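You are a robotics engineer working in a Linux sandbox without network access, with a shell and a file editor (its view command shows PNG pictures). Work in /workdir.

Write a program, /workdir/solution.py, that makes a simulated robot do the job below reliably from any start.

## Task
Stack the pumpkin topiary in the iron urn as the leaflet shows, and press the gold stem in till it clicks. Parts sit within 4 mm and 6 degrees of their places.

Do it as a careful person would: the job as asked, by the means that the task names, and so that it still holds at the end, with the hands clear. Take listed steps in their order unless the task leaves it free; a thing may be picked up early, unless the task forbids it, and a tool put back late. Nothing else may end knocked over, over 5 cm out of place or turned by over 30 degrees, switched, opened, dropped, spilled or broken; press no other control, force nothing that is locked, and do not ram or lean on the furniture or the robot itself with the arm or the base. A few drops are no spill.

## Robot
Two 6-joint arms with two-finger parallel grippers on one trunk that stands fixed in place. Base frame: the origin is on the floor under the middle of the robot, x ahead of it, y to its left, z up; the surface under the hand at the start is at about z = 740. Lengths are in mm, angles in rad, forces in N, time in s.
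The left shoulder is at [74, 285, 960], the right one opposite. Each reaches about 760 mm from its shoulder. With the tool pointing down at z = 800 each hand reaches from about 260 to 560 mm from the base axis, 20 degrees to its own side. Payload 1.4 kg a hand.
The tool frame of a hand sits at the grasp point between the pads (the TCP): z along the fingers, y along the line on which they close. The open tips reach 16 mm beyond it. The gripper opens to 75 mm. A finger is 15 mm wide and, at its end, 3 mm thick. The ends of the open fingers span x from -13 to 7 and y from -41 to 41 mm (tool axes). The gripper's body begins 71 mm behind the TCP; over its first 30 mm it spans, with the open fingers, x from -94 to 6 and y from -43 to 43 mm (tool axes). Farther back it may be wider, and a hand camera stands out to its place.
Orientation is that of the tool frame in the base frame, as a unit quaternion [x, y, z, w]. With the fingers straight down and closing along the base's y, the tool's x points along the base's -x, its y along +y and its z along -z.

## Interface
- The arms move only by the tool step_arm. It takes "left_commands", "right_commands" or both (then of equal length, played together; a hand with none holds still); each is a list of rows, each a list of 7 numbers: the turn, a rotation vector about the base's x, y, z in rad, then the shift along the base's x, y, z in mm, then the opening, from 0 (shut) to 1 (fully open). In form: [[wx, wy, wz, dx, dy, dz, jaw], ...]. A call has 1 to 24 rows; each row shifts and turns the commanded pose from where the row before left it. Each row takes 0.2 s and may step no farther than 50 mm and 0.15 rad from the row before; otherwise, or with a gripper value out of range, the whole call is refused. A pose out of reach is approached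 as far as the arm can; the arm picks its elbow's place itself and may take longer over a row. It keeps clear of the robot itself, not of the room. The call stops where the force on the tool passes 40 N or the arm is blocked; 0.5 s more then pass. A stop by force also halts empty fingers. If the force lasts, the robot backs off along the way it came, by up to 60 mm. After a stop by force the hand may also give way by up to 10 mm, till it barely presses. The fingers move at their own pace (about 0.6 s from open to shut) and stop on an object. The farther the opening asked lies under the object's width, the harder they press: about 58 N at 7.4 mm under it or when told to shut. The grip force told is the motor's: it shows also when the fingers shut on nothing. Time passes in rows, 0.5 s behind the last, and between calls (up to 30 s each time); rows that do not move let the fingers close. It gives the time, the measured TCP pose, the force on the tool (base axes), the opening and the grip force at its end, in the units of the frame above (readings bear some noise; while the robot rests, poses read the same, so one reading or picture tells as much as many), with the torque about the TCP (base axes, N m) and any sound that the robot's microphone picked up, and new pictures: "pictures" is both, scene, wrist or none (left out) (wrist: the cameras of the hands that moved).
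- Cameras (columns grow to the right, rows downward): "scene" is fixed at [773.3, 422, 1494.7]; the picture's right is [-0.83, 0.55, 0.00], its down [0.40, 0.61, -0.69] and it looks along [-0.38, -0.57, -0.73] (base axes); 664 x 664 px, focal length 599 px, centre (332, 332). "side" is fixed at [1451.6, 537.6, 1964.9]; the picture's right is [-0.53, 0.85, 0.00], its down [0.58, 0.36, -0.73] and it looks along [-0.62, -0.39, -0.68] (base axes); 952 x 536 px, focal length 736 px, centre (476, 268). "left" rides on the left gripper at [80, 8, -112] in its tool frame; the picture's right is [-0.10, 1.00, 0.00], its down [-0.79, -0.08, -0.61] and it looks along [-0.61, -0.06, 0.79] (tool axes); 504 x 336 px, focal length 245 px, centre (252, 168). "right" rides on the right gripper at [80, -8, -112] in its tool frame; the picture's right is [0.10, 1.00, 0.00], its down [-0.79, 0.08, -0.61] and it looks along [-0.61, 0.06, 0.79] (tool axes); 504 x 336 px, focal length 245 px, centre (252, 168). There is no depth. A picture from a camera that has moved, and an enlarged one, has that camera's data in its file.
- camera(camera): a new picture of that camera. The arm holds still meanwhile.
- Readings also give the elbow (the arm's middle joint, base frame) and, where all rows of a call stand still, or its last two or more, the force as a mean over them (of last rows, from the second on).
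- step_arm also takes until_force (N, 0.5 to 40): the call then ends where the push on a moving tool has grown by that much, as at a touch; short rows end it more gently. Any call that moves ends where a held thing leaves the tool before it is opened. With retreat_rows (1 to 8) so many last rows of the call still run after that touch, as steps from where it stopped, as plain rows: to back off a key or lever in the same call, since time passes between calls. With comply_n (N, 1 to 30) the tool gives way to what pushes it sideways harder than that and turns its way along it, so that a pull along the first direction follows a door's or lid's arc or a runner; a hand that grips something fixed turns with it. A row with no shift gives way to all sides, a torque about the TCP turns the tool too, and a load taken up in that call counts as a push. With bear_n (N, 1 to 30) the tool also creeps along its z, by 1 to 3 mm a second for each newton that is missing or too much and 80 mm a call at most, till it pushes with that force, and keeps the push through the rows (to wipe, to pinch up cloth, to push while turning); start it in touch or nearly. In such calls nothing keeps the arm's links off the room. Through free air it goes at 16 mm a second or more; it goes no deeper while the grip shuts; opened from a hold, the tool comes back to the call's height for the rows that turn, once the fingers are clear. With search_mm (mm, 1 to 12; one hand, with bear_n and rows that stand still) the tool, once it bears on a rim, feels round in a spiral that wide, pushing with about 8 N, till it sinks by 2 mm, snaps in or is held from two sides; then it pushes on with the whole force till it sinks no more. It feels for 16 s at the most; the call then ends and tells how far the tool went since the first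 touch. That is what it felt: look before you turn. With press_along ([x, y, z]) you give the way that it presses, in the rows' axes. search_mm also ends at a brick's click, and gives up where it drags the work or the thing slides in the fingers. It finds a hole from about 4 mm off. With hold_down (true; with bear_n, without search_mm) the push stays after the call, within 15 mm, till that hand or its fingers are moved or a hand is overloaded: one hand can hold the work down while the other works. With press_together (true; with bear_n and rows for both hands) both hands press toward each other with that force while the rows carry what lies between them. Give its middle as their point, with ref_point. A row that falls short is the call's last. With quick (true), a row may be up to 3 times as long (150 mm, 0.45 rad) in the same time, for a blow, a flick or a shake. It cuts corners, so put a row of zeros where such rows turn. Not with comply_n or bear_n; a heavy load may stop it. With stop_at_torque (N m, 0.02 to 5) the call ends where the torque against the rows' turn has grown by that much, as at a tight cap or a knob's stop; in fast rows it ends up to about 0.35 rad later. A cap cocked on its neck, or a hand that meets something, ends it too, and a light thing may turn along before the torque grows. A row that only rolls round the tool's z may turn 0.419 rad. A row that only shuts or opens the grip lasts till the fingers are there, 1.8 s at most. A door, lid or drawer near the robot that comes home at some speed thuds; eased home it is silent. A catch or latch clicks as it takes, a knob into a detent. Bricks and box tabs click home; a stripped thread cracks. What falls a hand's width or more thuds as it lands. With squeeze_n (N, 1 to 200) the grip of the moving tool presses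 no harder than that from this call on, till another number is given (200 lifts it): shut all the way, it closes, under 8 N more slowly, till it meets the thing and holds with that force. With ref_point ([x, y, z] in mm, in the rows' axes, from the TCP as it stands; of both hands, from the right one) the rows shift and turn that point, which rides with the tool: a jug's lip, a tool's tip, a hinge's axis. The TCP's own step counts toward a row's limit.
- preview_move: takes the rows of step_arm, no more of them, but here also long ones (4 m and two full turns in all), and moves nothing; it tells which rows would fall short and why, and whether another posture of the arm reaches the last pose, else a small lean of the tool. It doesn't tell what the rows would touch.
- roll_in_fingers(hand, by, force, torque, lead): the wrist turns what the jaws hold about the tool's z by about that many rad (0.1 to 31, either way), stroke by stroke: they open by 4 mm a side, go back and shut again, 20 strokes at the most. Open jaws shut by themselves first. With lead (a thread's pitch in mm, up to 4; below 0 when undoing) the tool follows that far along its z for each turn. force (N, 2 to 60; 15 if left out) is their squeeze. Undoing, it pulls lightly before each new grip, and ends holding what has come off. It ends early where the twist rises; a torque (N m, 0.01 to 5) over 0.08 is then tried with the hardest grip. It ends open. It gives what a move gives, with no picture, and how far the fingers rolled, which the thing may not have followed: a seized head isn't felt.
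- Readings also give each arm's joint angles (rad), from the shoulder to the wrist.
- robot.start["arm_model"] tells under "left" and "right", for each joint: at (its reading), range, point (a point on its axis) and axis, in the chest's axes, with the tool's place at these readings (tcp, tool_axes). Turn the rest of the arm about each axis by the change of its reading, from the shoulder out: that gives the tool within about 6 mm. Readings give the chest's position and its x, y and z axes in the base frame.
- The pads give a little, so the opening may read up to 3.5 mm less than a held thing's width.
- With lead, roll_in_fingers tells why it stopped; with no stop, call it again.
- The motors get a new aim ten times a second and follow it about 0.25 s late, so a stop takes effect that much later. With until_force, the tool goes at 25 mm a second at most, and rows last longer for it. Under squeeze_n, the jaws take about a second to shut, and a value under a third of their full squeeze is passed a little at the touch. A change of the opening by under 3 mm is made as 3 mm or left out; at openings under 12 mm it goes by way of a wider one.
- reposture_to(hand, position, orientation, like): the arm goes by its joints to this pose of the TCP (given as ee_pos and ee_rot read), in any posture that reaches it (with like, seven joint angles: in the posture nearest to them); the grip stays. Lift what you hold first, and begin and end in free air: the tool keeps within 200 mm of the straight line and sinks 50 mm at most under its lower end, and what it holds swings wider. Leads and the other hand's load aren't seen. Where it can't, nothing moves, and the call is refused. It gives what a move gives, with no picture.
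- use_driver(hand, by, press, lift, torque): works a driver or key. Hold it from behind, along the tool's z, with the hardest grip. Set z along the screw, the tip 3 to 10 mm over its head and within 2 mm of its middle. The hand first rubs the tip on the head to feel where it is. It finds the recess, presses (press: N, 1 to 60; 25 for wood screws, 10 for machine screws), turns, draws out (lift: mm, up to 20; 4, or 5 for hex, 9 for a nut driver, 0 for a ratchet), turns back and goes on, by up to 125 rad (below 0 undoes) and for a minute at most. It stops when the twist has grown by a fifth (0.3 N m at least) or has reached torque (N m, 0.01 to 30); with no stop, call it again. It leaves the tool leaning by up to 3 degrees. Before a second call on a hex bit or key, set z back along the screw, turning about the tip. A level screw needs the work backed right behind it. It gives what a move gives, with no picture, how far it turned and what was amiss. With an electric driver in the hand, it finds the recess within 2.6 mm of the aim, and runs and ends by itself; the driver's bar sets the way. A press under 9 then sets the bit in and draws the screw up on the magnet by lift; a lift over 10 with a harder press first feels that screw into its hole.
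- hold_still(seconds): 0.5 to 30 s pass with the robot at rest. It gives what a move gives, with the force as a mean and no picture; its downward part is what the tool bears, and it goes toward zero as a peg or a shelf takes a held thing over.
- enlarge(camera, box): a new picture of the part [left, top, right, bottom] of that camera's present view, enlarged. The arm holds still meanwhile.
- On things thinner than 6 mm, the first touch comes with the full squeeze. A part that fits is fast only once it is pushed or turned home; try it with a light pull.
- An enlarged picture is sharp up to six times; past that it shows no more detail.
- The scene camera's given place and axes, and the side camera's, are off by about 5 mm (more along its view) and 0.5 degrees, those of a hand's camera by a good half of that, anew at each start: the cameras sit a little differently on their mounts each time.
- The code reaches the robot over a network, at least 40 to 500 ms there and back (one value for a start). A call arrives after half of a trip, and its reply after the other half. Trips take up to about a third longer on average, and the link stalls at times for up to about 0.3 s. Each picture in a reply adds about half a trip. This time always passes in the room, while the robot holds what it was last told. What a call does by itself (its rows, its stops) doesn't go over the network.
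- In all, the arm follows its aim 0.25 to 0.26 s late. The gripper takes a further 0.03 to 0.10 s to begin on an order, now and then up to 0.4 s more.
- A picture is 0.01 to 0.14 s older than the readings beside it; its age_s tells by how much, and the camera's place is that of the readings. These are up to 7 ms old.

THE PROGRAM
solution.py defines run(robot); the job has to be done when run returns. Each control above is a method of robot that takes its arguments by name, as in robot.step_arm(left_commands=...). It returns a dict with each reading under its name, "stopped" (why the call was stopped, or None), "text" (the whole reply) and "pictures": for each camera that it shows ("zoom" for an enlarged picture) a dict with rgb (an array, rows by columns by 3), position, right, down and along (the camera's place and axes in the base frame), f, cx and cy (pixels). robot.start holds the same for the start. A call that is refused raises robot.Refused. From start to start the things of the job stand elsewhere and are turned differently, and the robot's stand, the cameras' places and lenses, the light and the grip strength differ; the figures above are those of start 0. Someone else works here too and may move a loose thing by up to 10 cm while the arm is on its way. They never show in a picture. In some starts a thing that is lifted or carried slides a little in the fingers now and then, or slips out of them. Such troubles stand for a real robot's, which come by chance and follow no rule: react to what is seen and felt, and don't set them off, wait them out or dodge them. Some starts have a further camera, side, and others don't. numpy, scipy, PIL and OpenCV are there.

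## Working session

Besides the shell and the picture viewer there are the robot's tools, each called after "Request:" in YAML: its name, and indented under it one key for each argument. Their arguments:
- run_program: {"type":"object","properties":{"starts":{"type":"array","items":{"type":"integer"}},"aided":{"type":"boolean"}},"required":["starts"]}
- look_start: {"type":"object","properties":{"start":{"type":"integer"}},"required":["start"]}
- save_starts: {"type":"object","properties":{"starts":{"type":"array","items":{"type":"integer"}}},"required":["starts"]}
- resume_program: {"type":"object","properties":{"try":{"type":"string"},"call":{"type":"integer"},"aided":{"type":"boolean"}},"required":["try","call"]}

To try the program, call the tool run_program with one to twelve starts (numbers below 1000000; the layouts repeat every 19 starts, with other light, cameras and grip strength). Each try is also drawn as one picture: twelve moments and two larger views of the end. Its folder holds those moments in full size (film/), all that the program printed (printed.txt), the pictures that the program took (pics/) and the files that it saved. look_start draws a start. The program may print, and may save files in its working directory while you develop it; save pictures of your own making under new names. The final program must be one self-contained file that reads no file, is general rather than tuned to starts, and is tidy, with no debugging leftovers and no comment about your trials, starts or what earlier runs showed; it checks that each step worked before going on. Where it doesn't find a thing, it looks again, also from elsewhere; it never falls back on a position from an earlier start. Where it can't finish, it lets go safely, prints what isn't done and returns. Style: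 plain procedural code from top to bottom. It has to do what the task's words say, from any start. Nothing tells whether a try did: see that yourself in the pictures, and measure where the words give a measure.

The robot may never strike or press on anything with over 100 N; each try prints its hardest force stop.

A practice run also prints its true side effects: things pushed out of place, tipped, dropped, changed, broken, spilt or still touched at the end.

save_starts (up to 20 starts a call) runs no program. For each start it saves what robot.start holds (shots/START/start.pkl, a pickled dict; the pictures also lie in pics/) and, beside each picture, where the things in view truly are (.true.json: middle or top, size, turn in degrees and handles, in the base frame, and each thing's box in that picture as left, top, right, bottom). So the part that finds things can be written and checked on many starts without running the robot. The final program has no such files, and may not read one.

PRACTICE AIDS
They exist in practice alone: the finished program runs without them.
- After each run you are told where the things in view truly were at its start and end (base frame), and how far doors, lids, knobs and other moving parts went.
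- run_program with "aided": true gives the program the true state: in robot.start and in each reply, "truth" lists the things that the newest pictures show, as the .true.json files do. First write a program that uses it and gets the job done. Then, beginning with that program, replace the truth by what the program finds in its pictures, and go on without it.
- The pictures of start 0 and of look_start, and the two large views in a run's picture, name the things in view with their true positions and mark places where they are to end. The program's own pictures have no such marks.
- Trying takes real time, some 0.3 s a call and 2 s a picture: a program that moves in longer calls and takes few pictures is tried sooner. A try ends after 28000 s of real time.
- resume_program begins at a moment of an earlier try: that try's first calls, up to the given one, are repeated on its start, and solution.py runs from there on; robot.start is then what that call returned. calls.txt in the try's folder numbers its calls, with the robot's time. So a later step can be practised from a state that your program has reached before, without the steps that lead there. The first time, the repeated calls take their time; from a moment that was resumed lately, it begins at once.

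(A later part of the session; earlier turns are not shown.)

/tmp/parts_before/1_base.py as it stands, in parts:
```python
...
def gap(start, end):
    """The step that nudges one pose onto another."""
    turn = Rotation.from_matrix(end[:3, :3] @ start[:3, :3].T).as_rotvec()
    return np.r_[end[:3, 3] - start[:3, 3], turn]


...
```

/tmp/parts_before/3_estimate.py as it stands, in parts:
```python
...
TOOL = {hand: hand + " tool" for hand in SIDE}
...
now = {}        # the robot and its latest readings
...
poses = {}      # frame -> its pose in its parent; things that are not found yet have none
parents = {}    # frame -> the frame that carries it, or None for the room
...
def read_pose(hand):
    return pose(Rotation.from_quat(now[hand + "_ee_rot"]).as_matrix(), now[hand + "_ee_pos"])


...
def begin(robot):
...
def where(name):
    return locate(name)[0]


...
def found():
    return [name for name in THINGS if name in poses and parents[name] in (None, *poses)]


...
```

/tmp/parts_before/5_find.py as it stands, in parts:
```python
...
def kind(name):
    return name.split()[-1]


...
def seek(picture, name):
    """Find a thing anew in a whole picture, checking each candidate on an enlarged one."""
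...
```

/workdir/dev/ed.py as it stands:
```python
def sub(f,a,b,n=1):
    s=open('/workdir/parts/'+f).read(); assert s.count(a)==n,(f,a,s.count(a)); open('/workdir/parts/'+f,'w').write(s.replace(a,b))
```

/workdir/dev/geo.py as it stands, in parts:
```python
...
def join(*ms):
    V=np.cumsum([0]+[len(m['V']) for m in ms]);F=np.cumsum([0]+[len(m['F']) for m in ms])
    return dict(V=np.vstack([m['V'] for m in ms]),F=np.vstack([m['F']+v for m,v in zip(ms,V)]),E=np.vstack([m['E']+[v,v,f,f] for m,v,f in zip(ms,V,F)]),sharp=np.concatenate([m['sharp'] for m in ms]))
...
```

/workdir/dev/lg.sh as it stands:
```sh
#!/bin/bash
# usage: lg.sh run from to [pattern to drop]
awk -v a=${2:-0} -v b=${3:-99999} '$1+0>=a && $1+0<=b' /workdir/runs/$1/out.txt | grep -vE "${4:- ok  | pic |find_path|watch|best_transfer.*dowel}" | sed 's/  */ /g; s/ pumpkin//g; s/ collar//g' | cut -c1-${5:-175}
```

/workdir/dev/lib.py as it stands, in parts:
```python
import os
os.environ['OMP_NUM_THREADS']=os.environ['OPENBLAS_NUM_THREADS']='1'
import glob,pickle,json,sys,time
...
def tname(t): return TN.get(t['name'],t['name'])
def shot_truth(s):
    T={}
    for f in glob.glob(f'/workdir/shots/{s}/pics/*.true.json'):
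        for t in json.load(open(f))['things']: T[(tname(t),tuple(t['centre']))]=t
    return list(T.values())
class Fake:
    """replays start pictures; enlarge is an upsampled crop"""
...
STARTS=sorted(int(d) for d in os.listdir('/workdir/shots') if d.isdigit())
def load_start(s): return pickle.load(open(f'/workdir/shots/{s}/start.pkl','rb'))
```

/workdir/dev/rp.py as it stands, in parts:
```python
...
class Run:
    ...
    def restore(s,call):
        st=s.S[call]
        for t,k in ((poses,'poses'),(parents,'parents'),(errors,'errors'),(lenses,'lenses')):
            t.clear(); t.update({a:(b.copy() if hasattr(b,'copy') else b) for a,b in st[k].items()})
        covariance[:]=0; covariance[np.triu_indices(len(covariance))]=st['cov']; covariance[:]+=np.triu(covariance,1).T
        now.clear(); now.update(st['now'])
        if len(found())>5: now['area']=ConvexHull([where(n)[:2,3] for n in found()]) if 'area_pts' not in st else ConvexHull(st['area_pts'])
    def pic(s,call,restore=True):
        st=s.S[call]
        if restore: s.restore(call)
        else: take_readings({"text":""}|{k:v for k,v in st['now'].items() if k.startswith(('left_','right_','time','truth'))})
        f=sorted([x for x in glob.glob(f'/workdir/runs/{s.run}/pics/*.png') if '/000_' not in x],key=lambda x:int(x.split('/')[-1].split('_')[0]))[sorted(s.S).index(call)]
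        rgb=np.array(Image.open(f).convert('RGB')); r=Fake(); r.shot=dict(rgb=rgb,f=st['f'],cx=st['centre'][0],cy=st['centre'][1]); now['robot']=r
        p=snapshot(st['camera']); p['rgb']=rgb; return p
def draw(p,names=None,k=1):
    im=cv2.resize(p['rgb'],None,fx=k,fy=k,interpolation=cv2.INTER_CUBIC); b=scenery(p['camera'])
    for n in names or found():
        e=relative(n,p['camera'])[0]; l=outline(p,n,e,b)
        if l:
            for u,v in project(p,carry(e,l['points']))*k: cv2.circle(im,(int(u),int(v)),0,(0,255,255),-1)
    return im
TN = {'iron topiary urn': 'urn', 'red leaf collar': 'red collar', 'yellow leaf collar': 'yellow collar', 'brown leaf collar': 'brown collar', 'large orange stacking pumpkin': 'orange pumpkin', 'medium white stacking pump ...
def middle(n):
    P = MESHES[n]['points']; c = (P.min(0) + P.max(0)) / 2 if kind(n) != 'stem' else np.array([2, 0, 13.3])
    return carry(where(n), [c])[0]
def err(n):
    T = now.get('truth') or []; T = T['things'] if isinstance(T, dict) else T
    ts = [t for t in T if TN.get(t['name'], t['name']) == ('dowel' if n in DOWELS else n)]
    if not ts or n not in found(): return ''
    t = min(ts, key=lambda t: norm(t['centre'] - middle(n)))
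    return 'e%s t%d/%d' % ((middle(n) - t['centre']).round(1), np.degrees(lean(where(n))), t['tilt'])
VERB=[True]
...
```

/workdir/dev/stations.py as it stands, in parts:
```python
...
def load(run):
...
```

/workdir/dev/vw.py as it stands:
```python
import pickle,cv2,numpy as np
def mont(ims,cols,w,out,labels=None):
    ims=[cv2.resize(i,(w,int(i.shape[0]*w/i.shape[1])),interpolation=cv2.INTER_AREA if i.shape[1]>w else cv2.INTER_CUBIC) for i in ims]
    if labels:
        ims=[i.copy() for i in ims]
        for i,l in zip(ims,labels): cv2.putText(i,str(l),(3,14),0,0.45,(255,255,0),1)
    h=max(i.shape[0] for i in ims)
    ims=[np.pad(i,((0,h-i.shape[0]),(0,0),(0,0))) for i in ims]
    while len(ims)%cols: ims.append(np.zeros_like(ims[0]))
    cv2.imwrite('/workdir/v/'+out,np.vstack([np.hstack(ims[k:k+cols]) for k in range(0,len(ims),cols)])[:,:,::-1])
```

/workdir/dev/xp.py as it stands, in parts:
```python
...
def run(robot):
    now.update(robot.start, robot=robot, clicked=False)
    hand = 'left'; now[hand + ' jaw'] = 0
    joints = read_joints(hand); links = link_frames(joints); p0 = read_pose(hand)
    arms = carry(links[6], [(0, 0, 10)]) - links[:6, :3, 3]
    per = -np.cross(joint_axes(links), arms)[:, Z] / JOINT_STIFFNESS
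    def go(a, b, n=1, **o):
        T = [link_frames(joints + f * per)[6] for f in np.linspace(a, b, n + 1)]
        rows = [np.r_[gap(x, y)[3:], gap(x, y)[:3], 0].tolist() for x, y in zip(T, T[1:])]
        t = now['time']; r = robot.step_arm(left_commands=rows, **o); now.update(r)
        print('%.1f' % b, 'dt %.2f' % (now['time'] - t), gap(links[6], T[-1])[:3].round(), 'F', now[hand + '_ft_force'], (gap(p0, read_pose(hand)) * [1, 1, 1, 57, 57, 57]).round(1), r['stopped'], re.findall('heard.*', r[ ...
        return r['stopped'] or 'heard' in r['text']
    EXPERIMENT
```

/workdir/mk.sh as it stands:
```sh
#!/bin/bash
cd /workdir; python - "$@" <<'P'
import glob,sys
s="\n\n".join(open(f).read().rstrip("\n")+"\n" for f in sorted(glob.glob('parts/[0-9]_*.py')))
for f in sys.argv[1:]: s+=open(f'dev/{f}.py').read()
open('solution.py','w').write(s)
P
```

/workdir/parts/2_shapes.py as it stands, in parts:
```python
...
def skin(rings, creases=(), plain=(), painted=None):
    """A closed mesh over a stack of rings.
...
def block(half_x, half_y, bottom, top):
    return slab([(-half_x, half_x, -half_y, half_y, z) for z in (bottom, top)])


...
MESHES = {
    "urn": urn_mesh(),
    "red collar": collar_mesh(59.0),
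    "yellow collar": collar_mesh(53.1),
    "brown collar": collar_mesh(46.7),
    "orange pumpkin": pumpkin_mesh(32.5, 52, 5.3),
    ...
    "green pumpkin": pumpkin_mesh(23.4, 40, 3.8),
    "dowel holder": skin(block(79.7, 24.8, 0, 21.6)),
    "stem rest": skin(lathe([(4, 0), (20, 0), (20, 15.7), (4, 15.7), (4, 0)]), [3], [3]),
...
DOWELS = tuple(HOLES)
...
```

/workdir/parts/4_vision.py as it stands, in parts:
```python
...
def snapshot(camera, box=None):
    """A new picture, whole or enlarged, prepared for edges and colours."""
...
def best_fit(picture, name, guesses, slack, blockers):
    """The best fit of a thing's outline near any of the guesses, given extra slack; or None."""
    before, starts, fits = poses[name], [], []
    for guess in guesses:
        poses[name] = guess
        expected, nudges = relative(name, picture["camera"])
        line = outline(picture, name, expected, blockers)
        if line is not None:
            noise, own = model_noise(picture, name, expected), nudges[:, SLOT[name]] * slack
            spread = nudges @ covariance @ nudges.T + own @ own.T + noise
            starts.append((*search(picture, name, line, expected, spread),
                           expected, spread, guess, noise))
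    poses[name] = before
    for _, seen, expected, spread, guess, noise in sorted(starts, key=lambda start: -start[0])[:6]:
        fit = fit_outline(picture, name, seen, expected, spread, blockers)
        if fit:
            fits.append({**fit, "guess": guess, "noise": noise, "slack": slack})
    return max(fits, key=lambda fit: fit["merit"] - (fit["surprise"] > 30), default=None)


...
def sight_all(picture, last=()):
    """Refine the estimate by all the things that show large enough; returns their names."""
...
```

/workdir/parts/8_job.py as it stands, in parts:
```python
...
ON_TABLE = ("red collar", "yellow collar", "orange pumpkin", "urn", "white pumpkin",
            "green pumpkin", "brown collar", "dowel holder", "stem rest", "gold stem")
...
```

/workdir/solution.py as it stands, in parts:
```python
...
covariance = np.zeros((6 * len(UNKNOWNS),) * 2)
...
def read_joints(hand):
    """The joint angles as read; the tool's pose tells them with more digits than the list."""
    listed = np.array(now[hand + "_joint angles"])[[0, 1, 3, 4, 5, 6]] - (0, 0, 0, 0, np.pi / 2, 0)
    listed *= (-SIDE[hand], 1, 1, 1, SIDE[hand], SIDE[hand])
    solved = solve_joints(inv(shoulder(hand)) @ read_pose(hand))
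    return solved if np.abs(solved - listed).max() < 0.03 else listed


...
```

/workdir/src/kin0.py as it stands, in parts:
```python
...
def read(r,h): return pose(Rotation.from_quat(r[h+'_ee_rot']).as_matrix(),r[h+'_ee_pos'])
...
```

```bash
cd /workdir; ls runs/021_start57/pics | grep png; dev/lg.sh 020_start57 0 54 "find_path|watch|reach|seek" 110 | awk '$1>=26' | head -30; cat > /tmp/e1.py <<'P'
exec(open('/workdir/dev/rp.py').read())
R=Run('020_start57'); ims=[]
for c in (25,28,33,35):
    p=R.pic(c); ims.append(draw(p,found()+['right tool']))
import glob
for f in sorted(glob.glob('/workdir/runs/021_start57/pics/*.png'))[-6:]:
    if 'right' in f: ims.append(np.array(Image.open(f).convert('RGB')))
ims=[cv2.resize(i,(504,336)) for i in ims]; ims+= [ims[0]*0]*(6-len(ims))
Image.fromarray(np.vstack([np.hstack(ims[:3]),np.hstack(ims[3:6])])).save('/workdir/v/e1.png')
P
python /tmp/e1.py
```

```text
053_zoom.png
054_zoom.png
055_left.png
057_right.png
058_scene.png
059_side.png
 26.3 - travel right [-0.37 -0.6 2.27 1.27 0.74 1.37] = True tcp [ 237.4 -279.3 990.4] F [0.7, 0.7, 0.8] open 
 26.3 > search_around (red, yellow, orange, urn, white, green, brown, dowel holder, stem rest, gold stem) 1
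 26.3 < search_around = () 
 26.3 > search_around (red, yellow, orange, urn, white, green, brown, dowel holder, gold stem) 4
 26.3 < search_around = () 
 26.3 < survey = () [4.2s]
 26.3 - best_transfer gold stem (arr(2, 4, 4), [0. 0.]) 10.90 = (0.94, right, P[ 6.3 8.7 14.9]/100/54, None) 
 26.3 - best_transfer gold stem (arr(2, 4, 4), [0. 0.]) 10.90 = (1.95, right, P[ 7.4 10.1 17.6]/110/54, None) 
 26.3 - choose_front = None 
 26.3 > add_part middle dowel 79.50
 26.3 - best_transfer middle dowel (arr(18, 4, 4), arr(18,)) 18.30 = (0.47, right, P[ 0.6 -1.1 40.4]/175/117, 
 26.3 > pick right middle dowel P[ 0.6 -1.1 40.4]/175/117
 29.0 - set_jaw right 27.80 = None tcp [ 236.7 -278.1 990.1] F [-0.2, -0.1, 0.2] open 28.3 
 34.5 - travel right [ 0.46 0.02 2.44 0.72 0.02 -0.6 ] = True tcp [ 207. -192.1 835.8] F [-0.5, -0.2, 0.2] ope
 34.5 pic 25 right [94, 0, 393, 199]
 34.5 NO third dowel + sup 0.36 col 1.00 sur 6.1 sh 0.65 e[-0.3 1.7 0.5] t0/0
 34.5 ok dowel holder + sup 0.94 col 0.99 sur 24.7 sh 0.53 e[-0.3 6.6 -0.3] t0/0
 34.5 ok middle dowel sup 0.67 col 0.97 sur 6.1 sh 0.56 e[-0.9 5.7 0.4] t0/0
 37.3 pic 28 right [178, 83, 327, 182]
 37.3 ok third dowel sup 0.90 col 0.96 sur 11.3 sh 0.40 e[-0.9 5.4 0.5] t0/0
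 37.3 NO middle dowel + sup 0.36 col 0.96 sur 8.4 sh 0.46 e[-0.3 5.7 0.4] t0/0
 39.1 < pick = False 
 44.5 - travel right [-0.37 -0.58 2.34 1.2 0.78 1.3 ] = True tcp [ 241.1 -272.4 977.9] F [0.2, 0.4, 0.7] open 
 44.5 - best_transfer middle dowel (arr(18, 4, 4), arr(18,)) 18.30 = (0.92, right, P[ 0.3 -1.9 40.3]/170/99, N
 44.5 > pick right middle dowel P[ 0.3 -1.9 40.3]/170/99
 44.5 - set_jaw right 27.80 = None tcp [ 241.1 -272.4 977.9] F [0.2, 0.4, 0.7] open 28.3 
 51.7 - travel right [ 0.35 0.06 2.45 0.71 0.1 -0.8 ] = True tcp [ 208.6 -191.7 834.9] F [0.2, -0.8, -0.5] ope
 51.7 pic 33 right [127, 23, 373, 187]
 51.7 NO third dowel + sup 0.40 col 1.00 sur 8.7 sh 0.74 e[-0.9 5.4 0.5] t0/0
 51.7 NO second dowel + sup 0.19 col 1.00 sur 9.1 sh 0.59 e[-0.3 5.8 0.4] t0/0
```

View /workdir/v/e1.png

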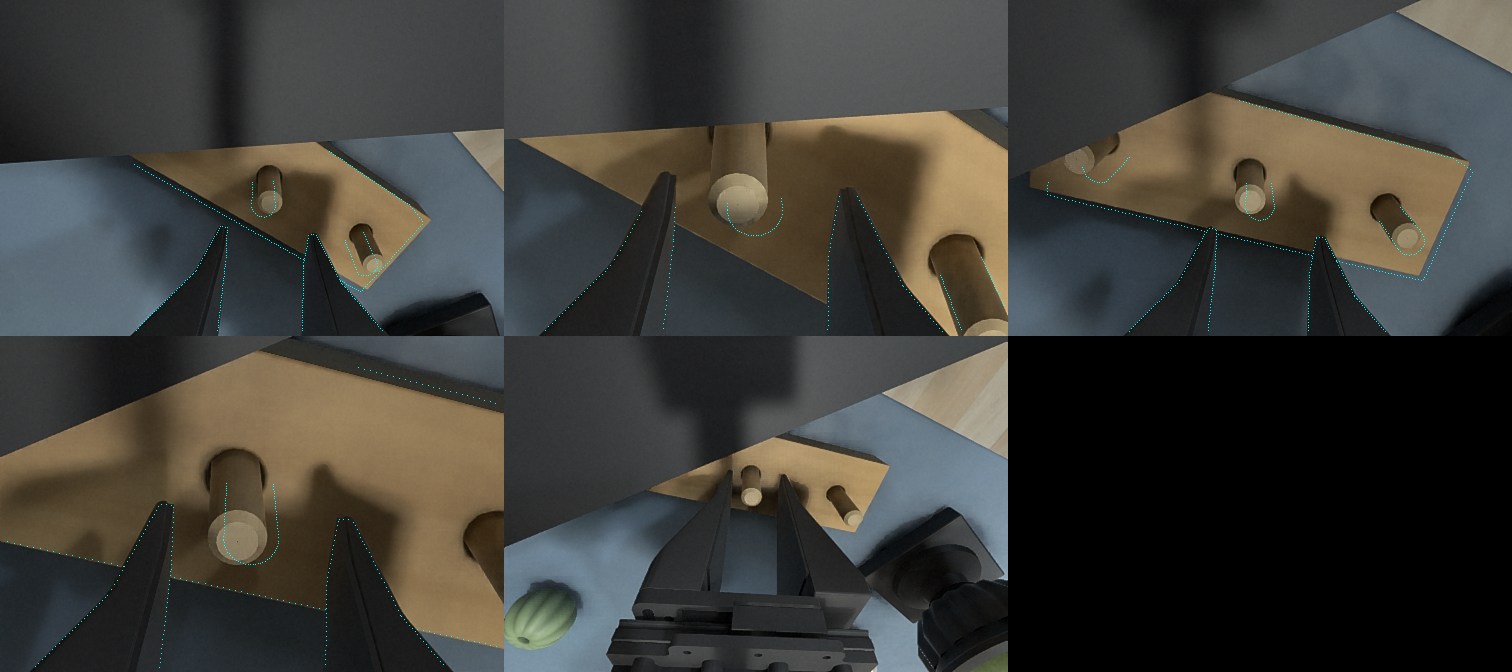

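```bash
cd /workdir; grep -h "\- travel" runs/0{12,13,14,20}*/out.txt | sed 's/.*tcp//' | awk '{gsub(/[\[\],]/," "); print sqrt($5*$5+$6*$6+$7*$7)}' | python3 -c "
import sys,numpy as np; a=np.array([float(x) for x in sys.stdin]); print(len(a),np.percentile(a,[50,90,99,99.9,100]))"
cat > /tmp/e2.py <<'P'
exec(open('/workdir/dev/rp.py').read())
R=Run('020_start57')
for cre in ([],[2]):
  MESHES['dowel holder']=skin(block(79.7, 24.8, 0, 21.6),cre); print('creases',cre)
  R.restore(25)
  for c in (25,28,33,35):
    p=R.pic(c,False); z=where('right tool')[2,3]; VERB[0]='dowel holder' if c==25 else None
    print(c,sight_all(p,('dowel holder','middle dowel')),z.round(1),where('right tool')[2,3].round(1),read_pose('right')[2,3],err('dowel holder'))
P
python /tmp/e2.py
```

```text
1903 [ 1.28062    2.39374    4.97393   13.9124154 21.4835   ]
creases []
     fit dowel holder tight sup 0.94 col 0.99 sur 24.7 sh 0.53
     fit dowel holder slack sup 0.93 col 0.98 sur 19.0 sh 0.52
25 {'dowel holder', 'middle dowel'} 835.8 840.4 834.2 e[-0.5  6.3 -0.3] t0/0
28 {'third dowel'} 806.5 805.6 799.5 e[ 0.1  6.3 -0.3] t0/0
33 {'dowel holder', 'middle dowel'} 835.1 836.5 829.2 e[-0.7  6.2 -0.3] t0/0
35 {'dowel holder'} 806.9 809.0 798.9 e[-0.5  4.9 -0.3] t0/0
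creases [2]
     fit dowel holder tight sup 0.98 col 0.83 sur 3.1 sh 0.47
25 {'dowel holder', 'middle dowel'} 835.8 833.9 834.2 e[-0.4  2.5 -0.2] t0/0
28 {'third dowel'} 799.3 799.2 799.5 e[-0.4  2.5 -0.2] t0/0
33 {'third dowel', 'second dowel', 'middle dowel', 'dowel holder'} 829.5 829.4 829.2 e[-0.4  2.7 -0.2] t0/0
35 {'dowel holder'} 799.0 798.4 798.9 e[-0.2  2.8 -0.2] t0/0
```

```bash
cd /workdir; python - <<'P'
exec(open('dev/ed.py').read())
sub('2_shapes.py','skin(block(79.7, 24.8, 0, 21.6))','skin(block(79.7, 24.8, 0, 21.6), creases=[2])')
P
cat > /tmp/e2.py <<'P'
exec(open('/workdir/dev/rp.py').read())
R=Run('020_start57'); R.restore(25); ims=[]
_s=search
def search(p,n,l,e,s):
    r=_s(p,n,l,e,s)
    if n==VERB[0]: print('   search',r[0],gap(e,r[1])[:3],np.sqrt(np.diag(s))*[1,1,1,57,57,57])
    return r
for c in (25,28,33,35):
    p=R.pic(c,False); VERB[0]='middle dowel'
    if c in (28,35): ims.append(draw(p,found()+['right tool'],2))
    print(c,sight_all(p,('dowel holder','middle dowel')))
Image.fromarray(np.hstack([i[:660,:1000] for i in ims])[:,::1]).resize((1400,462)).save('/workdir/v/e1.png')
P
python /tmp/e2.py
```

```text
   search -0.009872882628120645 [-0.08  0.18 -0.4 ] [0.52 1.35 4.56 2.26 2.14 1.12]
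     fit middle dowel tight sup 0.93 col 0.99 sur 0.7 sh 0.65
25 {'dowel holder', 'middle dowel'}
   search 0.24726046822527473 [-0.34  1.39 -2.76] [0.49 0.95 3.1  1.78 1.68 0.9 ]
     fit middle dowel tight sup 0.15 col 0.97 sur 11.0 sh 0.49
   search 0.4156436598566228 [-1.21  1.07 -1.08] [0.94 1.2  3.16 2.14 3.35 4.31]
     fit middle dowel slack sup 0.30 col 0.96 sur 12.3 sh 0.46
28 {'third dowel'}
   search -0.024070845558535676 [-0.03  0.15 -0.36] [0.39 1.15 4.08 2.06 1.96 0.98]
     fit middle dowel tight sup 0.89 col 1.00 sur 0.3 sh 0.63
33 {'second dowel', 'dowel holder', 'third dowel', 'middle dowel'}
   search 0.010754719361026704 [-0.07  0.71 -1.93] [0.51 0.71 2.94 1.73 1.66 0.81]
     fit middle dowel tight sup 0.53 col 1.00 sur 17.4 sh 0.72
   search 0.34859195075839694 [-1.73  1.68 -1.12] [0.95 1.03 3.   2.11 3.13 4.45]
     fit middle dowel slack sup 0.22 col 0.98 sur 22.1 sh 0.57
35 {'dowel holder'}
```

View /workdir/v/e1.png

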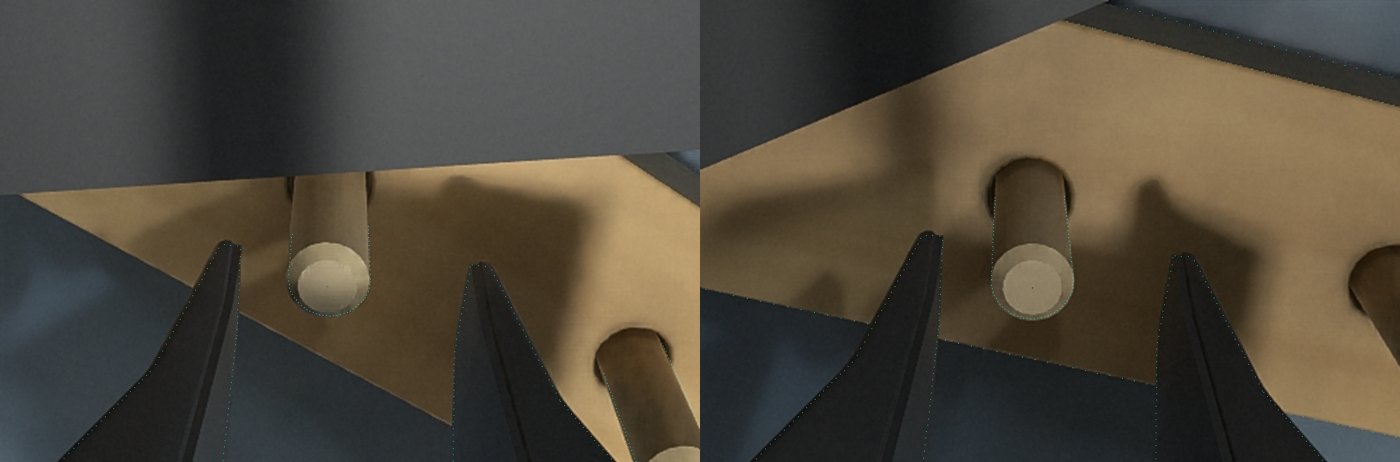

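```bash
cd /workdir; cat > dev/reg.py <<'P'
"""replay each picture from its recorded state; count accepted sightings and their error against the urn-relative truth"""
import os; os.environ['OMP_NUM_THREADS']=os.environ['OPENBLAS_NUM_THREADS']='1'
import sys
exec(open('/workdir/dev/rp.py').read().replace('/workdir/parts',sys.argv[1])); VERB[0]=None
import time,collections
def e3(n):
    T = now.get('truth') or []; T = T['things'] if isinstance(T, dict) else T
    ts = [t for t in T if TN.get(t['name'], t['name']) == ('dowel' if n in DOWELS else n)]
    return min((middle(n)-t['centre'] for t in ts),key=norm) if ts else None
C=collections.Counter();E=collections.defaultdict(list);t0=time.process_time()
for run in sys.argv[2:]:
    R=Run(run)
    for c in sorted(R.S):
        if 'area_pts' not in R.S[c]: continue
        p=R.pic(c); ref=e3('urn') if 'urn' in poses else None
        for n in sight_all(p):
            k=kind(n)+('H' if parents[n] in TOOL.values() else 'S' if parents[n] else 'T');C[k]+=1
            e=e3(n); ref=e3('urn') if 'urn' in poses else None
            if e is not None and ref is not None and parents[n] not in (None,'dowel holder'): E[k].append(norm(e-ref))
print('%.0fs'%(time.process_time()-t0),' '.join('%s %d'%(k,C[k])+('(%.1f/%.1f)'%tuple(np.percentile(E[k],[50,97])) if E[k] else '') for k in sorted(C)))
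P
rm -rf /tmp/pa; cp -r parts /tmp/pa; sed -i 's/, 0, 21.6), creases=\[2\])/, 0, 21.6))/' /tmp/pa/2_shapes.py
python - <<'P'
exec(open('dev/ed.py').read())
sub('4_vision.py','''            starts.append((*search(picture, name, line, expected, spread),
                           expected, spread, guess, noise))
''','''            score, seen = search(picture, name, line, expected, spread)
            starts.append((score, seen, expected, spread, guess, noise))
            if norm(gap(seen, expected)[:3]) > 0.8:     # colour misleads where wood is before wood
                starts.append((-1, expected, expected, spread, guess, noise))
''')
P
RS="020_start57 020_start60 020_start71 020_start73"; (python dev/reg.py /tmp/pa $RS > /tmp/o1 2>&1 & python dev/reg.py /workdir/parts $RS > /tmp/o2 2>&1; wait); cat /tmp/o1 /tmp/o2
```

```text
57s collarH 63(1.0/2.0) collarS 242(0.9/1.5) collarT 93 dowelH 50(1.2/2.5) dowelS 239(0.7/2.1) holderT 50 pumpkinH 82(1.1/2.4) pumpkinS 252(0.8/1.7) pumpkinT 146 restT 48 stemH 41(1.5/3.0) stemS 21(1.3/1.5) stemT 76 urnT 94
63s collarH 63(1.0/2.0) collarS 242(0.9/1.5) collarT 93 dowelH 50(1.2/2.5) dowelS 249(0.7/2.1) holderT 49 pumpkinH 82(1.1/2.2) pumpkinS 253(0.8/1.7) pumpkinT 146 restT 48 stemH 41(1.5/2.8) stemS 21(1.3/1.6) stemT 76 urnT 94
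```

```bash
cd /workdir; cat > dev/sk.py <<'P'
exec(open('/workdir/dev/lib.py').read())
out=[]
_a=accept
def accept(p,n,f):
    if n=='dowel holder': out.append(round(f['support'],2))
    _a(p,n,f)
for s in STARTS:
    begin(Fake(load_start(s)));pic=snapshot('scene')
    miss=[n for n in ON_TABLE if not seek(pic,n)]
    bad=[]
    for t in shot_truth(s):
        n=tname(t)
        if n in poses and n!='leaflet':
            e=norm(where(n)[:2,3]-t['centre'][:2])
            if e>25: bad.append((n,round(e)))
    if bad or 'dowel holder' in miss: print(s,miss,bad)
print(np.array(out))
P
python dev/sk.py
```

```text
0 ['dowel holder'] [('gold stem', 28)]
5 ['dowel holder'] []
7 ['orange pumpkin', 'dowel holder'] [('gold stem', 185)]
8 ['dowel holder', 'stem rest'] [('gold stem', 25)]
9 ['orange pumpkin', 'dowel holder'] [('gold stem', 261)]
16 ['dowel holder'] []
17 ['orange pumpkin'] [('gold stem', 28)]
18 ['stem rest'] [('gold stem', 27)]
19 ['orange pumpkin', 'dowel holder'] []
20 ['dowel holder'] []
22 ['dowel holder'] []
26 ['orange pumpkin', 'dowel holder', 'stem rest'] []
30 [] [('gold stem', 26)]
36 ['orange pumpkin', 'green pumpkin', 'dowel holder', 'stem rest'] []
37 ['orange pumpkin', 'dowel holder', 'stem rest', 'gold stem'] []
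1000 ['dowel holder'] []
2001 ['green pumpkin', 'dowel holder', 'stem rest'] []
3002 ['dowel holder'] []
4003 ['orange pumpkin', 'stem rest'] [('urn', 26), ('gold stem', 37), ('dowel holder', 29)]
7006 ['dowel holder'] []
8007 ['dowel holder', 'stem rest'] []
9008 ['dowel holder'] []
567890 ['orange pumpkin', 'dowel holder', 'stem rest'] [('urn', 32), ('white pumpkin', 36), ('brown collar', 30), ('green pumpkin', 33), ('gold stem', 40)]
678901 ['dowel holder'] []
789012 ['orange pumpkin', 'dowel holder', 'stem rest', 'gold stem'] []
890123 [] [('gold stem', 26)]
999999 ['dowel holder', 'stem rest'] [('gold stem', 187)]
[0.94 0.88 0.86 0.92 0.91 0.83 0.83 0.81 0.83 0.86 0.88 0.87 0.87 0.94 0.83 0.95 0.86 0.93 0.9  0.88 0.86 0.9  0.82 0.85 0.84 0.86 0.86 0.93 0.9  0.81 0.95 0.84 0.82 0.89 0.84 0.88]
```

```bash
cd /workdir; sed 's#^exec(open(./workdir/dev/lib.py.).read())#exec(open("/workdir/dev/lib.py").read().replace("/workdir/parts","/tmp/pa"))#' dev/sk.py > /tmp/sk0.py; python /tmp/sk0.py | grep -E "holder'|^\[| 0\.[89]" | cut -c1-200 | awk '{printf "%s ", $1} END {print ""}'; grep -h "seek .* dowel holder" runs/0{13,14,20}*/out.txt | awk '{print $4,$8}' | sort | uniq -c
```

```text
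1 2 7 8 9 10 14 20 24 25 27 33 34 36 3002 4003 5004 7006 10009 234567 567890 678901 [0.81 
      4 left True
      1 right False
      8 scene False
     31 scene True
      3 side False
```

```bash
cd /workdir; cat > /tmp/sk2.py <<'P'
exec(open('/workdir/dev/lib.py').read())
import collections
G=collections.defaultdict(list);B=collections.defaultdict(list)
_b=best_fit
def best_fit(p,n,g,s,b):
    f=_b(p,n,g,s,b)
    if f and n in TR and f['colour']>0.35 and f['share']>0.55 and f['surprise']<30:
        e=norm(np.mean([x[:2,3] for x in g],0)-TR[n]); (G if e<45 else B)[n].append(round(f['support'],2))
    return f
for s in STARTS[int(sys.argv[1])::2]:
    TR={tname(t):np.array(t['centre'][:2]) for t in shot_truth(s)}
    begin(Fake(load_start(s)));pic=snapshot('scene')
    for n in ON_TABLE: seek(pic,n)
    for n in ON_TABLE[-3:]:
        poses.pop(n,None)
    for cam in lenses:
        pic=snapshot(cam)
        if cam!='scene':
            for n in ON_TABLE[-3:]: seek(pic,n)
for n in ON_TABLE[-3:]: print(n,'good',np.percentile(G[n],[5,25,50]),len(G[n]),'false',sorted(B[n])[-8:],len(B[n]))
P
(python /tmp/sk2.py 0 & python /tmp/sk2.py 1; wait)
```

```text
dowel holder good [0.62 0.75 0.82] 96 false [np.float64(0.77), np.float64(0.78), np.float64(0.78), np.float64(0.79), np.float64(0.8), np.float64(0.84), np.float64(0.86), np.float64(0.89)] 33
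stem rest good [0.75 0.81 0.84] 70 false [np.float64(0.52), np.float64(0.54), np.float64(0.55), np.float64(0.57), np.float64(0.77), np.float64(0.84), np.float64(0.87), np.float64(0.9)] 64
gold stem good [0.59 0.67 0.72] 78 false [np.float64(0.61), np.float64(0.63), np.float64(0.64), np.float64(0.65), np.float64(0.66), np.float64(0.66), np.float64(0.74), np.float64(0.83)] 57
dowel holder good [0.64 0.75 0.83] 104 false [np.float64(0.6), np.float64(0.61), np.float64(0.63), np.float64(0.65), np.float64(0.85), np.float64(0.87), np.float64(0.89), np.float64(0.9)] 25
stem rest good [0.76 0.81 0.84] 70 false [np.float64(0.56), np.float64(0.57), np.float64(0.58), np.float64(0.59), np.float64(0.8), np.float64(0.83), np.float64(0.86), np.float64(0.87)] 58
gold stem good [0.59 0.69 0.74] 71 false [np.float64(0.66), np.float64(0.68), np.float64(0.7), np.float64(0.71), np.float64(0.71), np.float64(0.72), np.float64(0.73), np.float64(0.74)] 67
```

```bash
cd /workdir; cat > dev/xs.py <<'P'


import pickle
np.set_printoptions(precision=1, suppress=True, linewidth=220)
def restore(robot, run, call):
    st = [s for s in pickle.load(open(f'/workdir/runs/{run}/states.pkl', 'rb')) if s['call'] == call][0]
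    for t, k in ((poses, 'poses'), (parents, 'parents'), (errors, 'errors'), (lenses, 'lenses')):
        t.clear(); t.update(st[k])
    covariance[:] = 0; covariance[np.triu_indices(len(covariance))] = st['cov']; covariance[:] += np.triu(covariance, 1).T
    now.update(st['now'], robot=robot); now['area'] = ConvexHull(st['area_pts'])
_send = send
def send(hand, steps, **k):
    b, q = read_pose(hand), read_joints(hand); r = _send(hand, steps, **k)
    print('cmd', sum(steps) * [1, 1, 1, 57, 57, 57], 'got', gap(b, read_pose(hand)) * [1, 1, 1, 57, 57, 57], 'dq', (read_joints(hand) - q) * 1000, 'F', now[hand + '_ft_force'])
    return r
def run(robot):
    EXPERIMENT
P
cat > dev/mks.sh <<'P'
#!/bin/bash
cd /workdir; ./mk.sh xs; python - "$1" <<'Q'
import sys
s=open('solution.py').read().replace('EXPERIMENT',sys.argv[1].replace('\n','\n    ')); open('solution.py','w').write(s)
Q
P
chmod +x dev/mks.sh; dev/mks.sh 'restore(robot,"020_start71",119); T=shift(0,0,-29.5)@where(TOOL["right"])
print(reach("right",T))
print(reach("right",shift(0,0,9)@T,0.6))'
```

```text
(no output)
```

Request:
resume_program:
  try: "020_start71"
  call: 119
  aided: true

```text
start 71: the program ran to its end; ended at 185 s after 17 calls; force stops 0; side effects: none; picture: runs/022_start71/film.png
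truly, at the start (base frame, mm): iron topiary urn middle [407.0, 23.0, 789.0], turned -61.0 degrees; dowel middle [448.0, -154.0, 769.0], turned -41.0 degrees; red leaf collar middle [318.0, 142.0, 747.0], turned -41.0 degrees; large orange stacking pumpkin middle [744.0, -63.0, 766.0], turned -69.0 degrees; dowel middle [489.0, -190.0, 769.0], turned -41.0 degrees; yellow leaf collar middle [212.0, 410.0, 747.0], turned 151.0 degrees; medium white stacking pumpkin middle [585.0, -107.0, 763.0], turned 174.0 degrees; dowel middle [531.0, -226.0, 769.0], turned -41.0 degrees; brown leaf collar middle [418.0, 294.0, 747.0], turned 93.0 degrees; small green stacking pumpkin middle [524.0, 101.0, 760.0], turned -19.0 degrees; gold stem middle [637.0, -17.0, 748.0], turned 145.0 degrees; dowel holder middle [489.0, -190.0, 751.0], turned -41.0 degrees
truly, at the end (base frame, mm): iron topiary urn middle [407.0, 23.0, 789.0], turned -61.0 degrees; dowel middle [447.0, -154.0, 769.0], turned -41.0 degrees; red leaf collar middle [406.0, 22.0, 845.0], turned -62.0 degrees; large orange stacking pumpkin middle [744.0, -63.0, 766.0], turned -69.0 degrees; dowel middle [407.0, 22.0, 843.0], turned -41.0 degrees; yellow leaf collar middle [212.0, 410.0, 747.0], turned 151.0 degrees; medium white stacking pumpkin middle [585.0, -107.0, 763.0], turned 174.0 degrees; dowel middle [530.0, -225.0, 769.0], turned -41.0 degrees; brown leaf collar middle [418.0, 294.0, 747.0], turned 93.0 degrees; small green stacking pumpkin middle [524.0, 101.0, 760.0], turned -19.0 degrees; gold stem middle [637.0, -17.0, 748.0], turned 145.0 degrees; stem rest middle [700.0, -191.0, 748.0], turned -45.0 degrees; dowel holder middle [489.0, -189.0, 751.0], turned -41.0 degrees; topiary leaflet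 middle [700.0, 344.0, 873.0], turned -48.0 degrees
cmd [ -0.    0.1 -29.6  -0.    0.    0. ] got [ -1.9   0.5 -31.9  -0.1   0.2   0.1] dq [  1.7  62.9  -2.3 -55.9  -0.9   0.7] F [-1.4, -0.5, -0.3]
cmd [ 1.8 -0.4  2.3  0.1 -0.2 -0.1] got [ 1.  -0.8 -1.4 -0.   0.1 -0. ] dq [ -1.7  10.8 -19.   11.    1.2   0.5] F [-3.3, -0.5, 1.4]
cmd [ 0.8  0.4  3.7  0.2 -0.4 -0. ] got [ 2.1 -0.1  1.6  0.2 -0.5 -0.1] dq [ -1.3   5.7 -11.   -3.9   0.8  -0.8] F [1.5, 0.6, 0.0]
cmd [-1.3  0.5  2.1 -0.   0.1  0. ] got [-2.1 -0.4 -3.1 -0.1  0.4 -0. ] dq [ 0.6 -4.5 16.5 -5.  -1.3 -0.7] F [2.4, 1.1, -0.4]
cmd [ 0.7  1.   5.2  0.1 -0.3  0.1] got [-0.8  0.7  1.8 -0.1  0.2  0.1] dq [ 1.5 -5.7  0.5  9.9 -0.7  0.8] F [2.4, 1.2, -1.4]
cmd [ 1.5  0.3  3.4  0.2 -0.5  0. ] got [ 1.9  0.   5.1  0.3 -0.6 -0. ] dq [-1.1 -6.3  1.6 -7.2  1.  -0.5] F [-1.2, -0.2, 0.0]
cmd [-0.4  0.3 -1.7 -0.   0.1  0. ] got [-0.6  0.2 -0.5 -0.   0.1  0. ] dq [ 0.6 -1.7  4.1 -0.8 -0.5 -0.1] F [2.6, 0.6, -0.7]
cmd [ 0.2  0.1 -1.2  0.   0.   0. ] got [-0.3  0.1 -0.5  0.   0.   0. ] dq [ 0.3 -0.8  3.7 -2.9 -0.3 -0.1] F [-1.7, -0.4, 0.2]
True
cmd [ 0.5 -0.   8.3  0.   0.   0. ] got [ 1.1  0.5  5.4  0.1 -0.2  0. ] dq [ 0.1 -6.6 -5.   7.2  0.2  0.1] F [1.6, -0.1, -1.2]
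cmd [-0.6 -0.5  2.9 -0.1  0.3  0. ] got [ 0.3 -1.3  6.2  0.1  0.1  0.1] dq [ -2.8 -14.2   2.4  13.6   4.3   0.4] F [-0.1, 0.8, -0.4]
cmd [-0.9  0.8 -3.2 -0.1  0.1 -0.1] got [-0.3  1.1 -0.3 -0.1  0.  -0.1] dq [ 2.6  1.6 -2.8  2.1 -4.5 -0.6] F [0.0, 0.3, 0.4]
cmd [-0.7 -0.3 -2.9 -0.   0.1  0. ] got [-0.2  1.6  0.5  0.1 -0.2  0.2] dq [ 1.8 -0.6  2.1 -4.8  1.9  0.5] F [-2.1, -0.5, 0.3]
cmd [-0.5 -1.9 -3.4 -0.1  0.3 -0.2] got [ 1.2 -1.8  0.   0.   0.1 -0.3] dq [ -2.5   5.1 -11.7   7.9  -2.3  -2. ] F [-4.1, -0.6, 0.3]
cmd [-1.7 -0.1 -3.4 -0.1  0.2  0.1] got [-1.5 -0.7 -6.7 -0.1  0.3 -0. ] dq [-0.3  6.8  8.5 -9.2  0.   0.1] F [0.2, 0.0, -0.2]
cmd [-0.2  0.6  3.3  0.  -0.1  0.2] got [-3.9 -0.2 -4.9 -0.2  0.7  0.1] dq [ 1.3 -9.2 30.  -9.   0.5 -0.6] F [1.8, 0.2, -0.6]
cmd [ 3.7  0.8  8.2  0.2 -0.8  0.1] got [ 4.1  1.2 10.1  0.2 -1.  -0.1] dq [  0.7  -3.5 -20.3   5.7  -3.8   0.8] F [-3.0, -1.1, 1.2]
cmd [-0.4 -0.4 -1.9 -0.   0.2  0.2] got [ 2.4  1.   5.7  0.2 -0.3  0.5] dq [ -2.1   5.1 -29.5  19.4  11.    3.8] F [-3.3, -2.0, 0.2]
False
```

```bash
cd /workdir; dev/mks.sh 'restore(robot,"020_start71",119); T=shift(0,0,-29.5)@where(TOOL["right"])
h="right"
send(h,[step_to(h,T),STILL],pace=9)
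for d in (3,-3,-3,3):
    send(h,[np.r_[d,0,0,0,0,0.]]); send(h,[STILL]); send(h,[STILL])
_s=send
def send2(hand,steps,**k): return _s(hand,list(steps)+[STILL]*4,**k)
globals()["send"]=send2
print(reach("right",T))
print(reach("right",shift(0,0,9)@T,0.6))'
```

```text
(no output)
```

Request:
resume_program:
  try: "020_start71"
  call: 119
  aided: true

```text
start 71: the program ran to its end; ended at 190 s after 18 calls; force stops 0; side effects: none; picture: runs/023_start71/film.png
truly, at the start (base frame, mm): iron topiary urn middle [407.0, 23.0, 789.0], turned -61.0 degrees; dowel middle [448.0, -154.0, 769.0], turned -41.0 degrees; red leaf collar middle [318.0, 142.0, 747.0], turned -41.0 degrees; large orange stacking pumpkin middle [744.0, -63.0, 766.0], turned -69.0 degrees; dowel middle [489.0, -190.0, 769.0], turned -41.0 degrees; yellow leaf collar middle [212.0, 410.0, 747.0], turned 151.0 degrees; medium white stacking pumpkin middle [585.0, -107.0, 763.0], turned 174.0 degrees; dowel middle [531.0, -226.0, 769.0], turned -41.0 degrees; brown leaf collar middle [418.0, 294.0, 747.0], turned 93.0 degrees; small green stacking pumpkin middle [524.0, 101.0, 760.0], turned -19.0 degrees; gold stem middle [637.0, -17.0, 748.0], turned 145.0 degrees; dowel holder middle [489.0, -190.0, 751.0], turned -41.0 degrees
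truly, at the end (base frame, mm): iron topiary urn middle [407.0, 23.0, 789.0], turned -61.0 degrees; dowel middle [447.0, -154.0, 769.0], turned -41.0 degrees; red leaf collar middle [406.0, 22.0, 845.0], turned -62.0 degrees; large orange stacking pumpkin middle [744.0, -63.0, 766.0], turned -69.0 degrees; dowel middle [407.0, 22.0, 843.0], turned -41.0 degrees; yellow leaf collar middle [212.0, 410.0, 747.0], turned 151.0 degrees; medium white stacking pumpkin middle [585.0, -107.0, 763.0], turned 174.0 degrees; dowel middle [530.0, -225.0, 769.0], turned -41.0 degrees; brown leaf collar middle [418.0, 294.0, 747.0], turned 93.0 degrees; small green stacking pumpkin middle [524.0, 101.0, 760.0], turned -19.0 degrees; gold stem middle [637.0, -17.0, 748.0], turned 145.0 degrees; stem rest middle [700.0, -191.0, 748.0], turned -45.0 degrees; dowel holder middle [489.0, -189.0, 751.0], turned -41.0 degrees; topiary leaflet middle [700.0, 344.0, 873.0], turned -48.0 degrees
cmd [ -0.    0.1 -29.6  -0.    0.    0. ] got [ -0.6   0.5 -29.1  -0.    0.1  -0. ] dq [  1.2  64.2 -15.  -46.7  -1.5  -0.9] F [-1.3, -0.8, 0.6]
cmd [3. 0. 0. 0. 0. 0.] got [ 0.9 -0.3 -7.6 -0.   0.3  0.1] dq [ -1.6  29.3 -33.4   9.    3.8   1.2] F [-4.5, -1.1, 1.2]
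cmd [0. 0. 0. 0. 0. 0.] got [ 0.2  0.   0.3 -0.  -0.  -0.1] dq [ 0.6  0.3 -1.6  0.9 -3.2 -0.9] F [-2.1, -1.5, 1.6]
cmd [0. 0. 0. 0. 0. 0.] got [0.  0.  0.1 0.  0.  0. ] dq [ 0.  -0.3  0.1  0.1  0.   0. ] F [-2.5, -0.9, 0.9]
cmd [-3.  0.  0.  0.  0.  0.] got [-0.2  0.2  1.1  0.  -0.4 -0. ] dq [  0.8  -9.2  20.3 -18.2  -1.7   1.2] F [2.4, 1.7, 0.9]
cmd [0. 0. 0. 0. 0. 0.] got [-0.1  0.1 -0.2  0.   0.   0. ] dq [ 0.2 -0.   0.8 -0.9 -0.2 -0.1] F [1.7, 1.2, 0.2]
cmd [0. 0. 0. 0. 0. 0.] got [0. 0. 0. 0. 0. 0.] dq [0. 0. 0. 0. 0. 0.] F [3.0, 0.2, 0.0]
cmd [-3.  0.  0.  0.  0.  0.] got [-2.4 -0.1  1.   0.2 -0.2  0.1] dq [  0.5 -23.   47.7 -29.1   1.6  -1.1] F [3.4, 1.0, 1.6]
cmd [0. 0. 0. 0. 0. 0.] got [-0.2  0.  -0.5 -0.1  0.1  0.1] dq [-0.1  1.1 -1.9  3.   1.1  1.8] F [1.7, 0.9, 0.8]
cmd [0. 0. 0. 0. 0. 0.] got [0. 0. 0. 0. 0. 0.] dq [0. 0. 0. 0. 0. 0.] F [3.7, 0.5, 0.0]
cmd [3. 0. 0. 0. 0. 0.] got [ 1.6 -0.2  0.2 -0.   0.3 -0.1] dq [ -0.9  13.7 -33.6  24.8  -1.   -1.9] F [-4.2, -1.6, 1.1]
cmd [0. 0. 0. 0. 0. 0.] got [ 0.1 -0.1  0.3 -0.1 -0.  -0.1] dq [ 0.3 -0.5 -0.3  0.8 -2.   0.9] F [-2.8, -1.9, 0.3]
cmd [0. 0. 0. 0. 0. 0.] got [0.  0.1 0.  0.  0.  0.1] dq [-0.5  0.8 -1.8  1.5  3.1  0.8] F [-1.8, -0.1, 0.2]
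cmd [ 0.5 -0.   4.8  0.1 -0.1 -0. ] got [-0.2  0.1  0.4 -0.2  0.3 -0.1] dq [  0.9   1.6 -10.1  14.6  -2.7   0.6] F [-1.3, -0.3, -0.5]
cmd [ 0.7 -0.1  4.4  0.3 -0.4  0. ] got [-1.6 -1.  -1.1  0.   0.2  0. ] dq [ -1.2  -9.8  22.9 -10.4   2.4  -0.8] F [1.5, 0.1, -0.5]
cmd [ 2.3  0.9  5.5  0.3 -0.6  0. ] got [ 1.9  0.7  5.5  0.3 -0.4  0. ] dq [-0.4 -3.7 -7.5  2.   1.7 -2.2] F [-1.6, -0.2, -0.3]
True
cmd [ 0.4  0.2  9.  -0.  -0.2 -0. ] got [ 1.3  1.1  8.9  0.1 -0.3  0.1] dq [  0.9 -12.6  -6.2  13.4  -0.    0.2] F [2.4, 0.1, 0.4]
cmd [-1.  -0.9  0.2 -0.1  0.1 -0.1] got [-1.5 -1.   0.1  0.   0.2 -0.2] dq [ -0.5 -11.9  21.4  -6.4  -1.4  -2.2] F [2.1, 1.1, -0.3]
True
```

```bash
cd /workdir; dev/mks.sh 'restore(robot,"020_start71",119); T=shift(0,0,-10)@where(TOOL["right"])
h="right"; globals()["send"]=_send
def corr(tool,lam,w):
    joints=read_joints(h); goal=joints_for(h,tool); links=link_frames(joints); axes=joint_axes(links)
    J=np.c_[np.cross(axes,links[6,:3,3]-links[:6,:3,3]),w*axes].T
    dq=np.linalg.solve(J.T@J+lam**2*np.eye(6),J.T@J@(goal-joints))
    return gap(links[6],link_frames(joints+dq)[6])
for lam,w,g in ((0,60,1),(25,60,1),(50,60,1),(0,60,0.6),(25,60,0.7)):
    out=[]
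    for d in ((0,0,9),(1,0,0),(-2,1,-8),(0,0,4),(2,0,-2),(0,0,12),(-1,-1,-4),(0,0,0)):
        tool=shift(*d)@T; send(h,[step_to(h,tool),STILL],pace=9); M=[]
        for k in range(9):
            s=step_to(h,tool); M.append(norm(s[:3]*(1,1,.6)))
            if M[-1]<0.7 and norm(s[3:])<0.7*DEG: break
            if k<8: send(h,[g*corr(tool,lam,w)],pace=9)
        out.append("%d:%.1f/%.1f"%(k,max(M[1:]+[0]),M[-1]))
    print(lam,w,g,*out)'
```

```text
(no output)
```

Request:
resume_program:
  try: "020_start71"
  call: 119
  aided: true

```text
start 71: the program ran to its end; ended at 425 s after 256 calls; force stops 0; side effects: none; picture: runs/024_start71/film.png
truly, at the start (base frame, mm): iron topiary urn middle [407.0, 23.0, 789.0], turned -61.0 degrees; dowel middle [448.0, -154.0, 769.0], turned -41.0 degrees; red leaf collar middle [318.0, 142.0, 747.0], turned -41.0 degrees; large orange stacking pumpkin middle [744.0, -63.0, 766.0], turned -69.0 degrees; dowel middle [489.0, -190.0, 769.0], turned -41.0 degrees; yellow leaf collar middle [212.0, 410.0, 747.0], turned 151.0 degrees; medium white stacking pumpkin middle [585.0, -107.0, 763.0], turned 174.0 degrees; dowel middle [531.0, -226.0, 769.0], turned -41.0 degrees; brown leaf collar middle [418.0, 294.0, 747.0], turned 93.0 degrees; small green stacking pumpkin middle [524.0, 101.0, 760.0], turned -19.0 degrees; gold stem middle [637.0, -17.0, 748.0], turned 145.0 degrees; dowel holder middle [489.0, -190.0, 751.0], turned -41.0 degrees
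truly, at the end (base frame, mm): iron topiary urn middle [407.0, 23.0, 789.0], turned -61.0 degrees; dowel middle [447.0, -154.0, 769.0], turned -41.0 degrees; red leaf collar middle [406.0, 22.0, 845.0], turned -62.0 degrees; large orange stacking pumpkin middle [744.0, -63.0, 766.0], turned -69.0 degrees; dowel middle [407.0, 22.0, 843.0], turned -41.0 degrees; yellow leaf collar middle [212.0, 410.0, 747.0], turned 151.0 degrees; medium white stacking pumpkin middle [585.0, -107.0, 763.0], turned 174.0 degrees; dowel middle [530.0, -225.0, 769.0], turned -41.0 degrees; brown leaf collar middle [418.0, 294.0, 747.0], turned 93.0 degrees; small green stacking pumpkin middle [524.0, 101.0, 760.0], turned -19.0 degrees; gold stem middle [637.0, -17.0, 748.0], turned 145.0 degrees; stem rest middle [700.0, -191.0, 748.0], turned -45.0 degrees; dowel holder middle [489.0, -189.0, 751.0], turned -41.0 degrees; topiary leaflet middle [700.0, 344.0, 873.0], turned -48.0 degrees
0 60 1 8:4.8/4.8 8:6.1/3.5 6:4.4/0.7 2:1.6/0.7 8:3.7/0.7 3:1.8/0.2 8:4.0/0.8 4:2.1/0.4
25 60 1 2:1.9/0.6 2:3.5/0.3 8:3.7/1.2 2:0.8/0.1 8:2.4/1.5 8:5.5/3.7 6:2.8/0.4 0:0.0/0.4
50 60 1 4:1.8/0.4 8:2.2/0.6 1:0.5/0.5 3:1.3/0.6 8:5.3/5.3 2:0.9/0.6 2:2.0/0.6 8:4.1/0.7
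0 60 0.6 2:1.5/0.3 8:3.4/0.9 8:3.4/0.2 8:6.8/4.5 8:4.6/3.3 5:3.0/0.4 6:3.4/0.5 8:2.3/1.9
25 60 0.7 0:0.0/0.7 8:2.0/0.4 8:3.9/0.7 6:4.7/0.4 8:6.0/0.7 3:1.2/0.4 3:1.6/0.6 8:3.5/2.9
```

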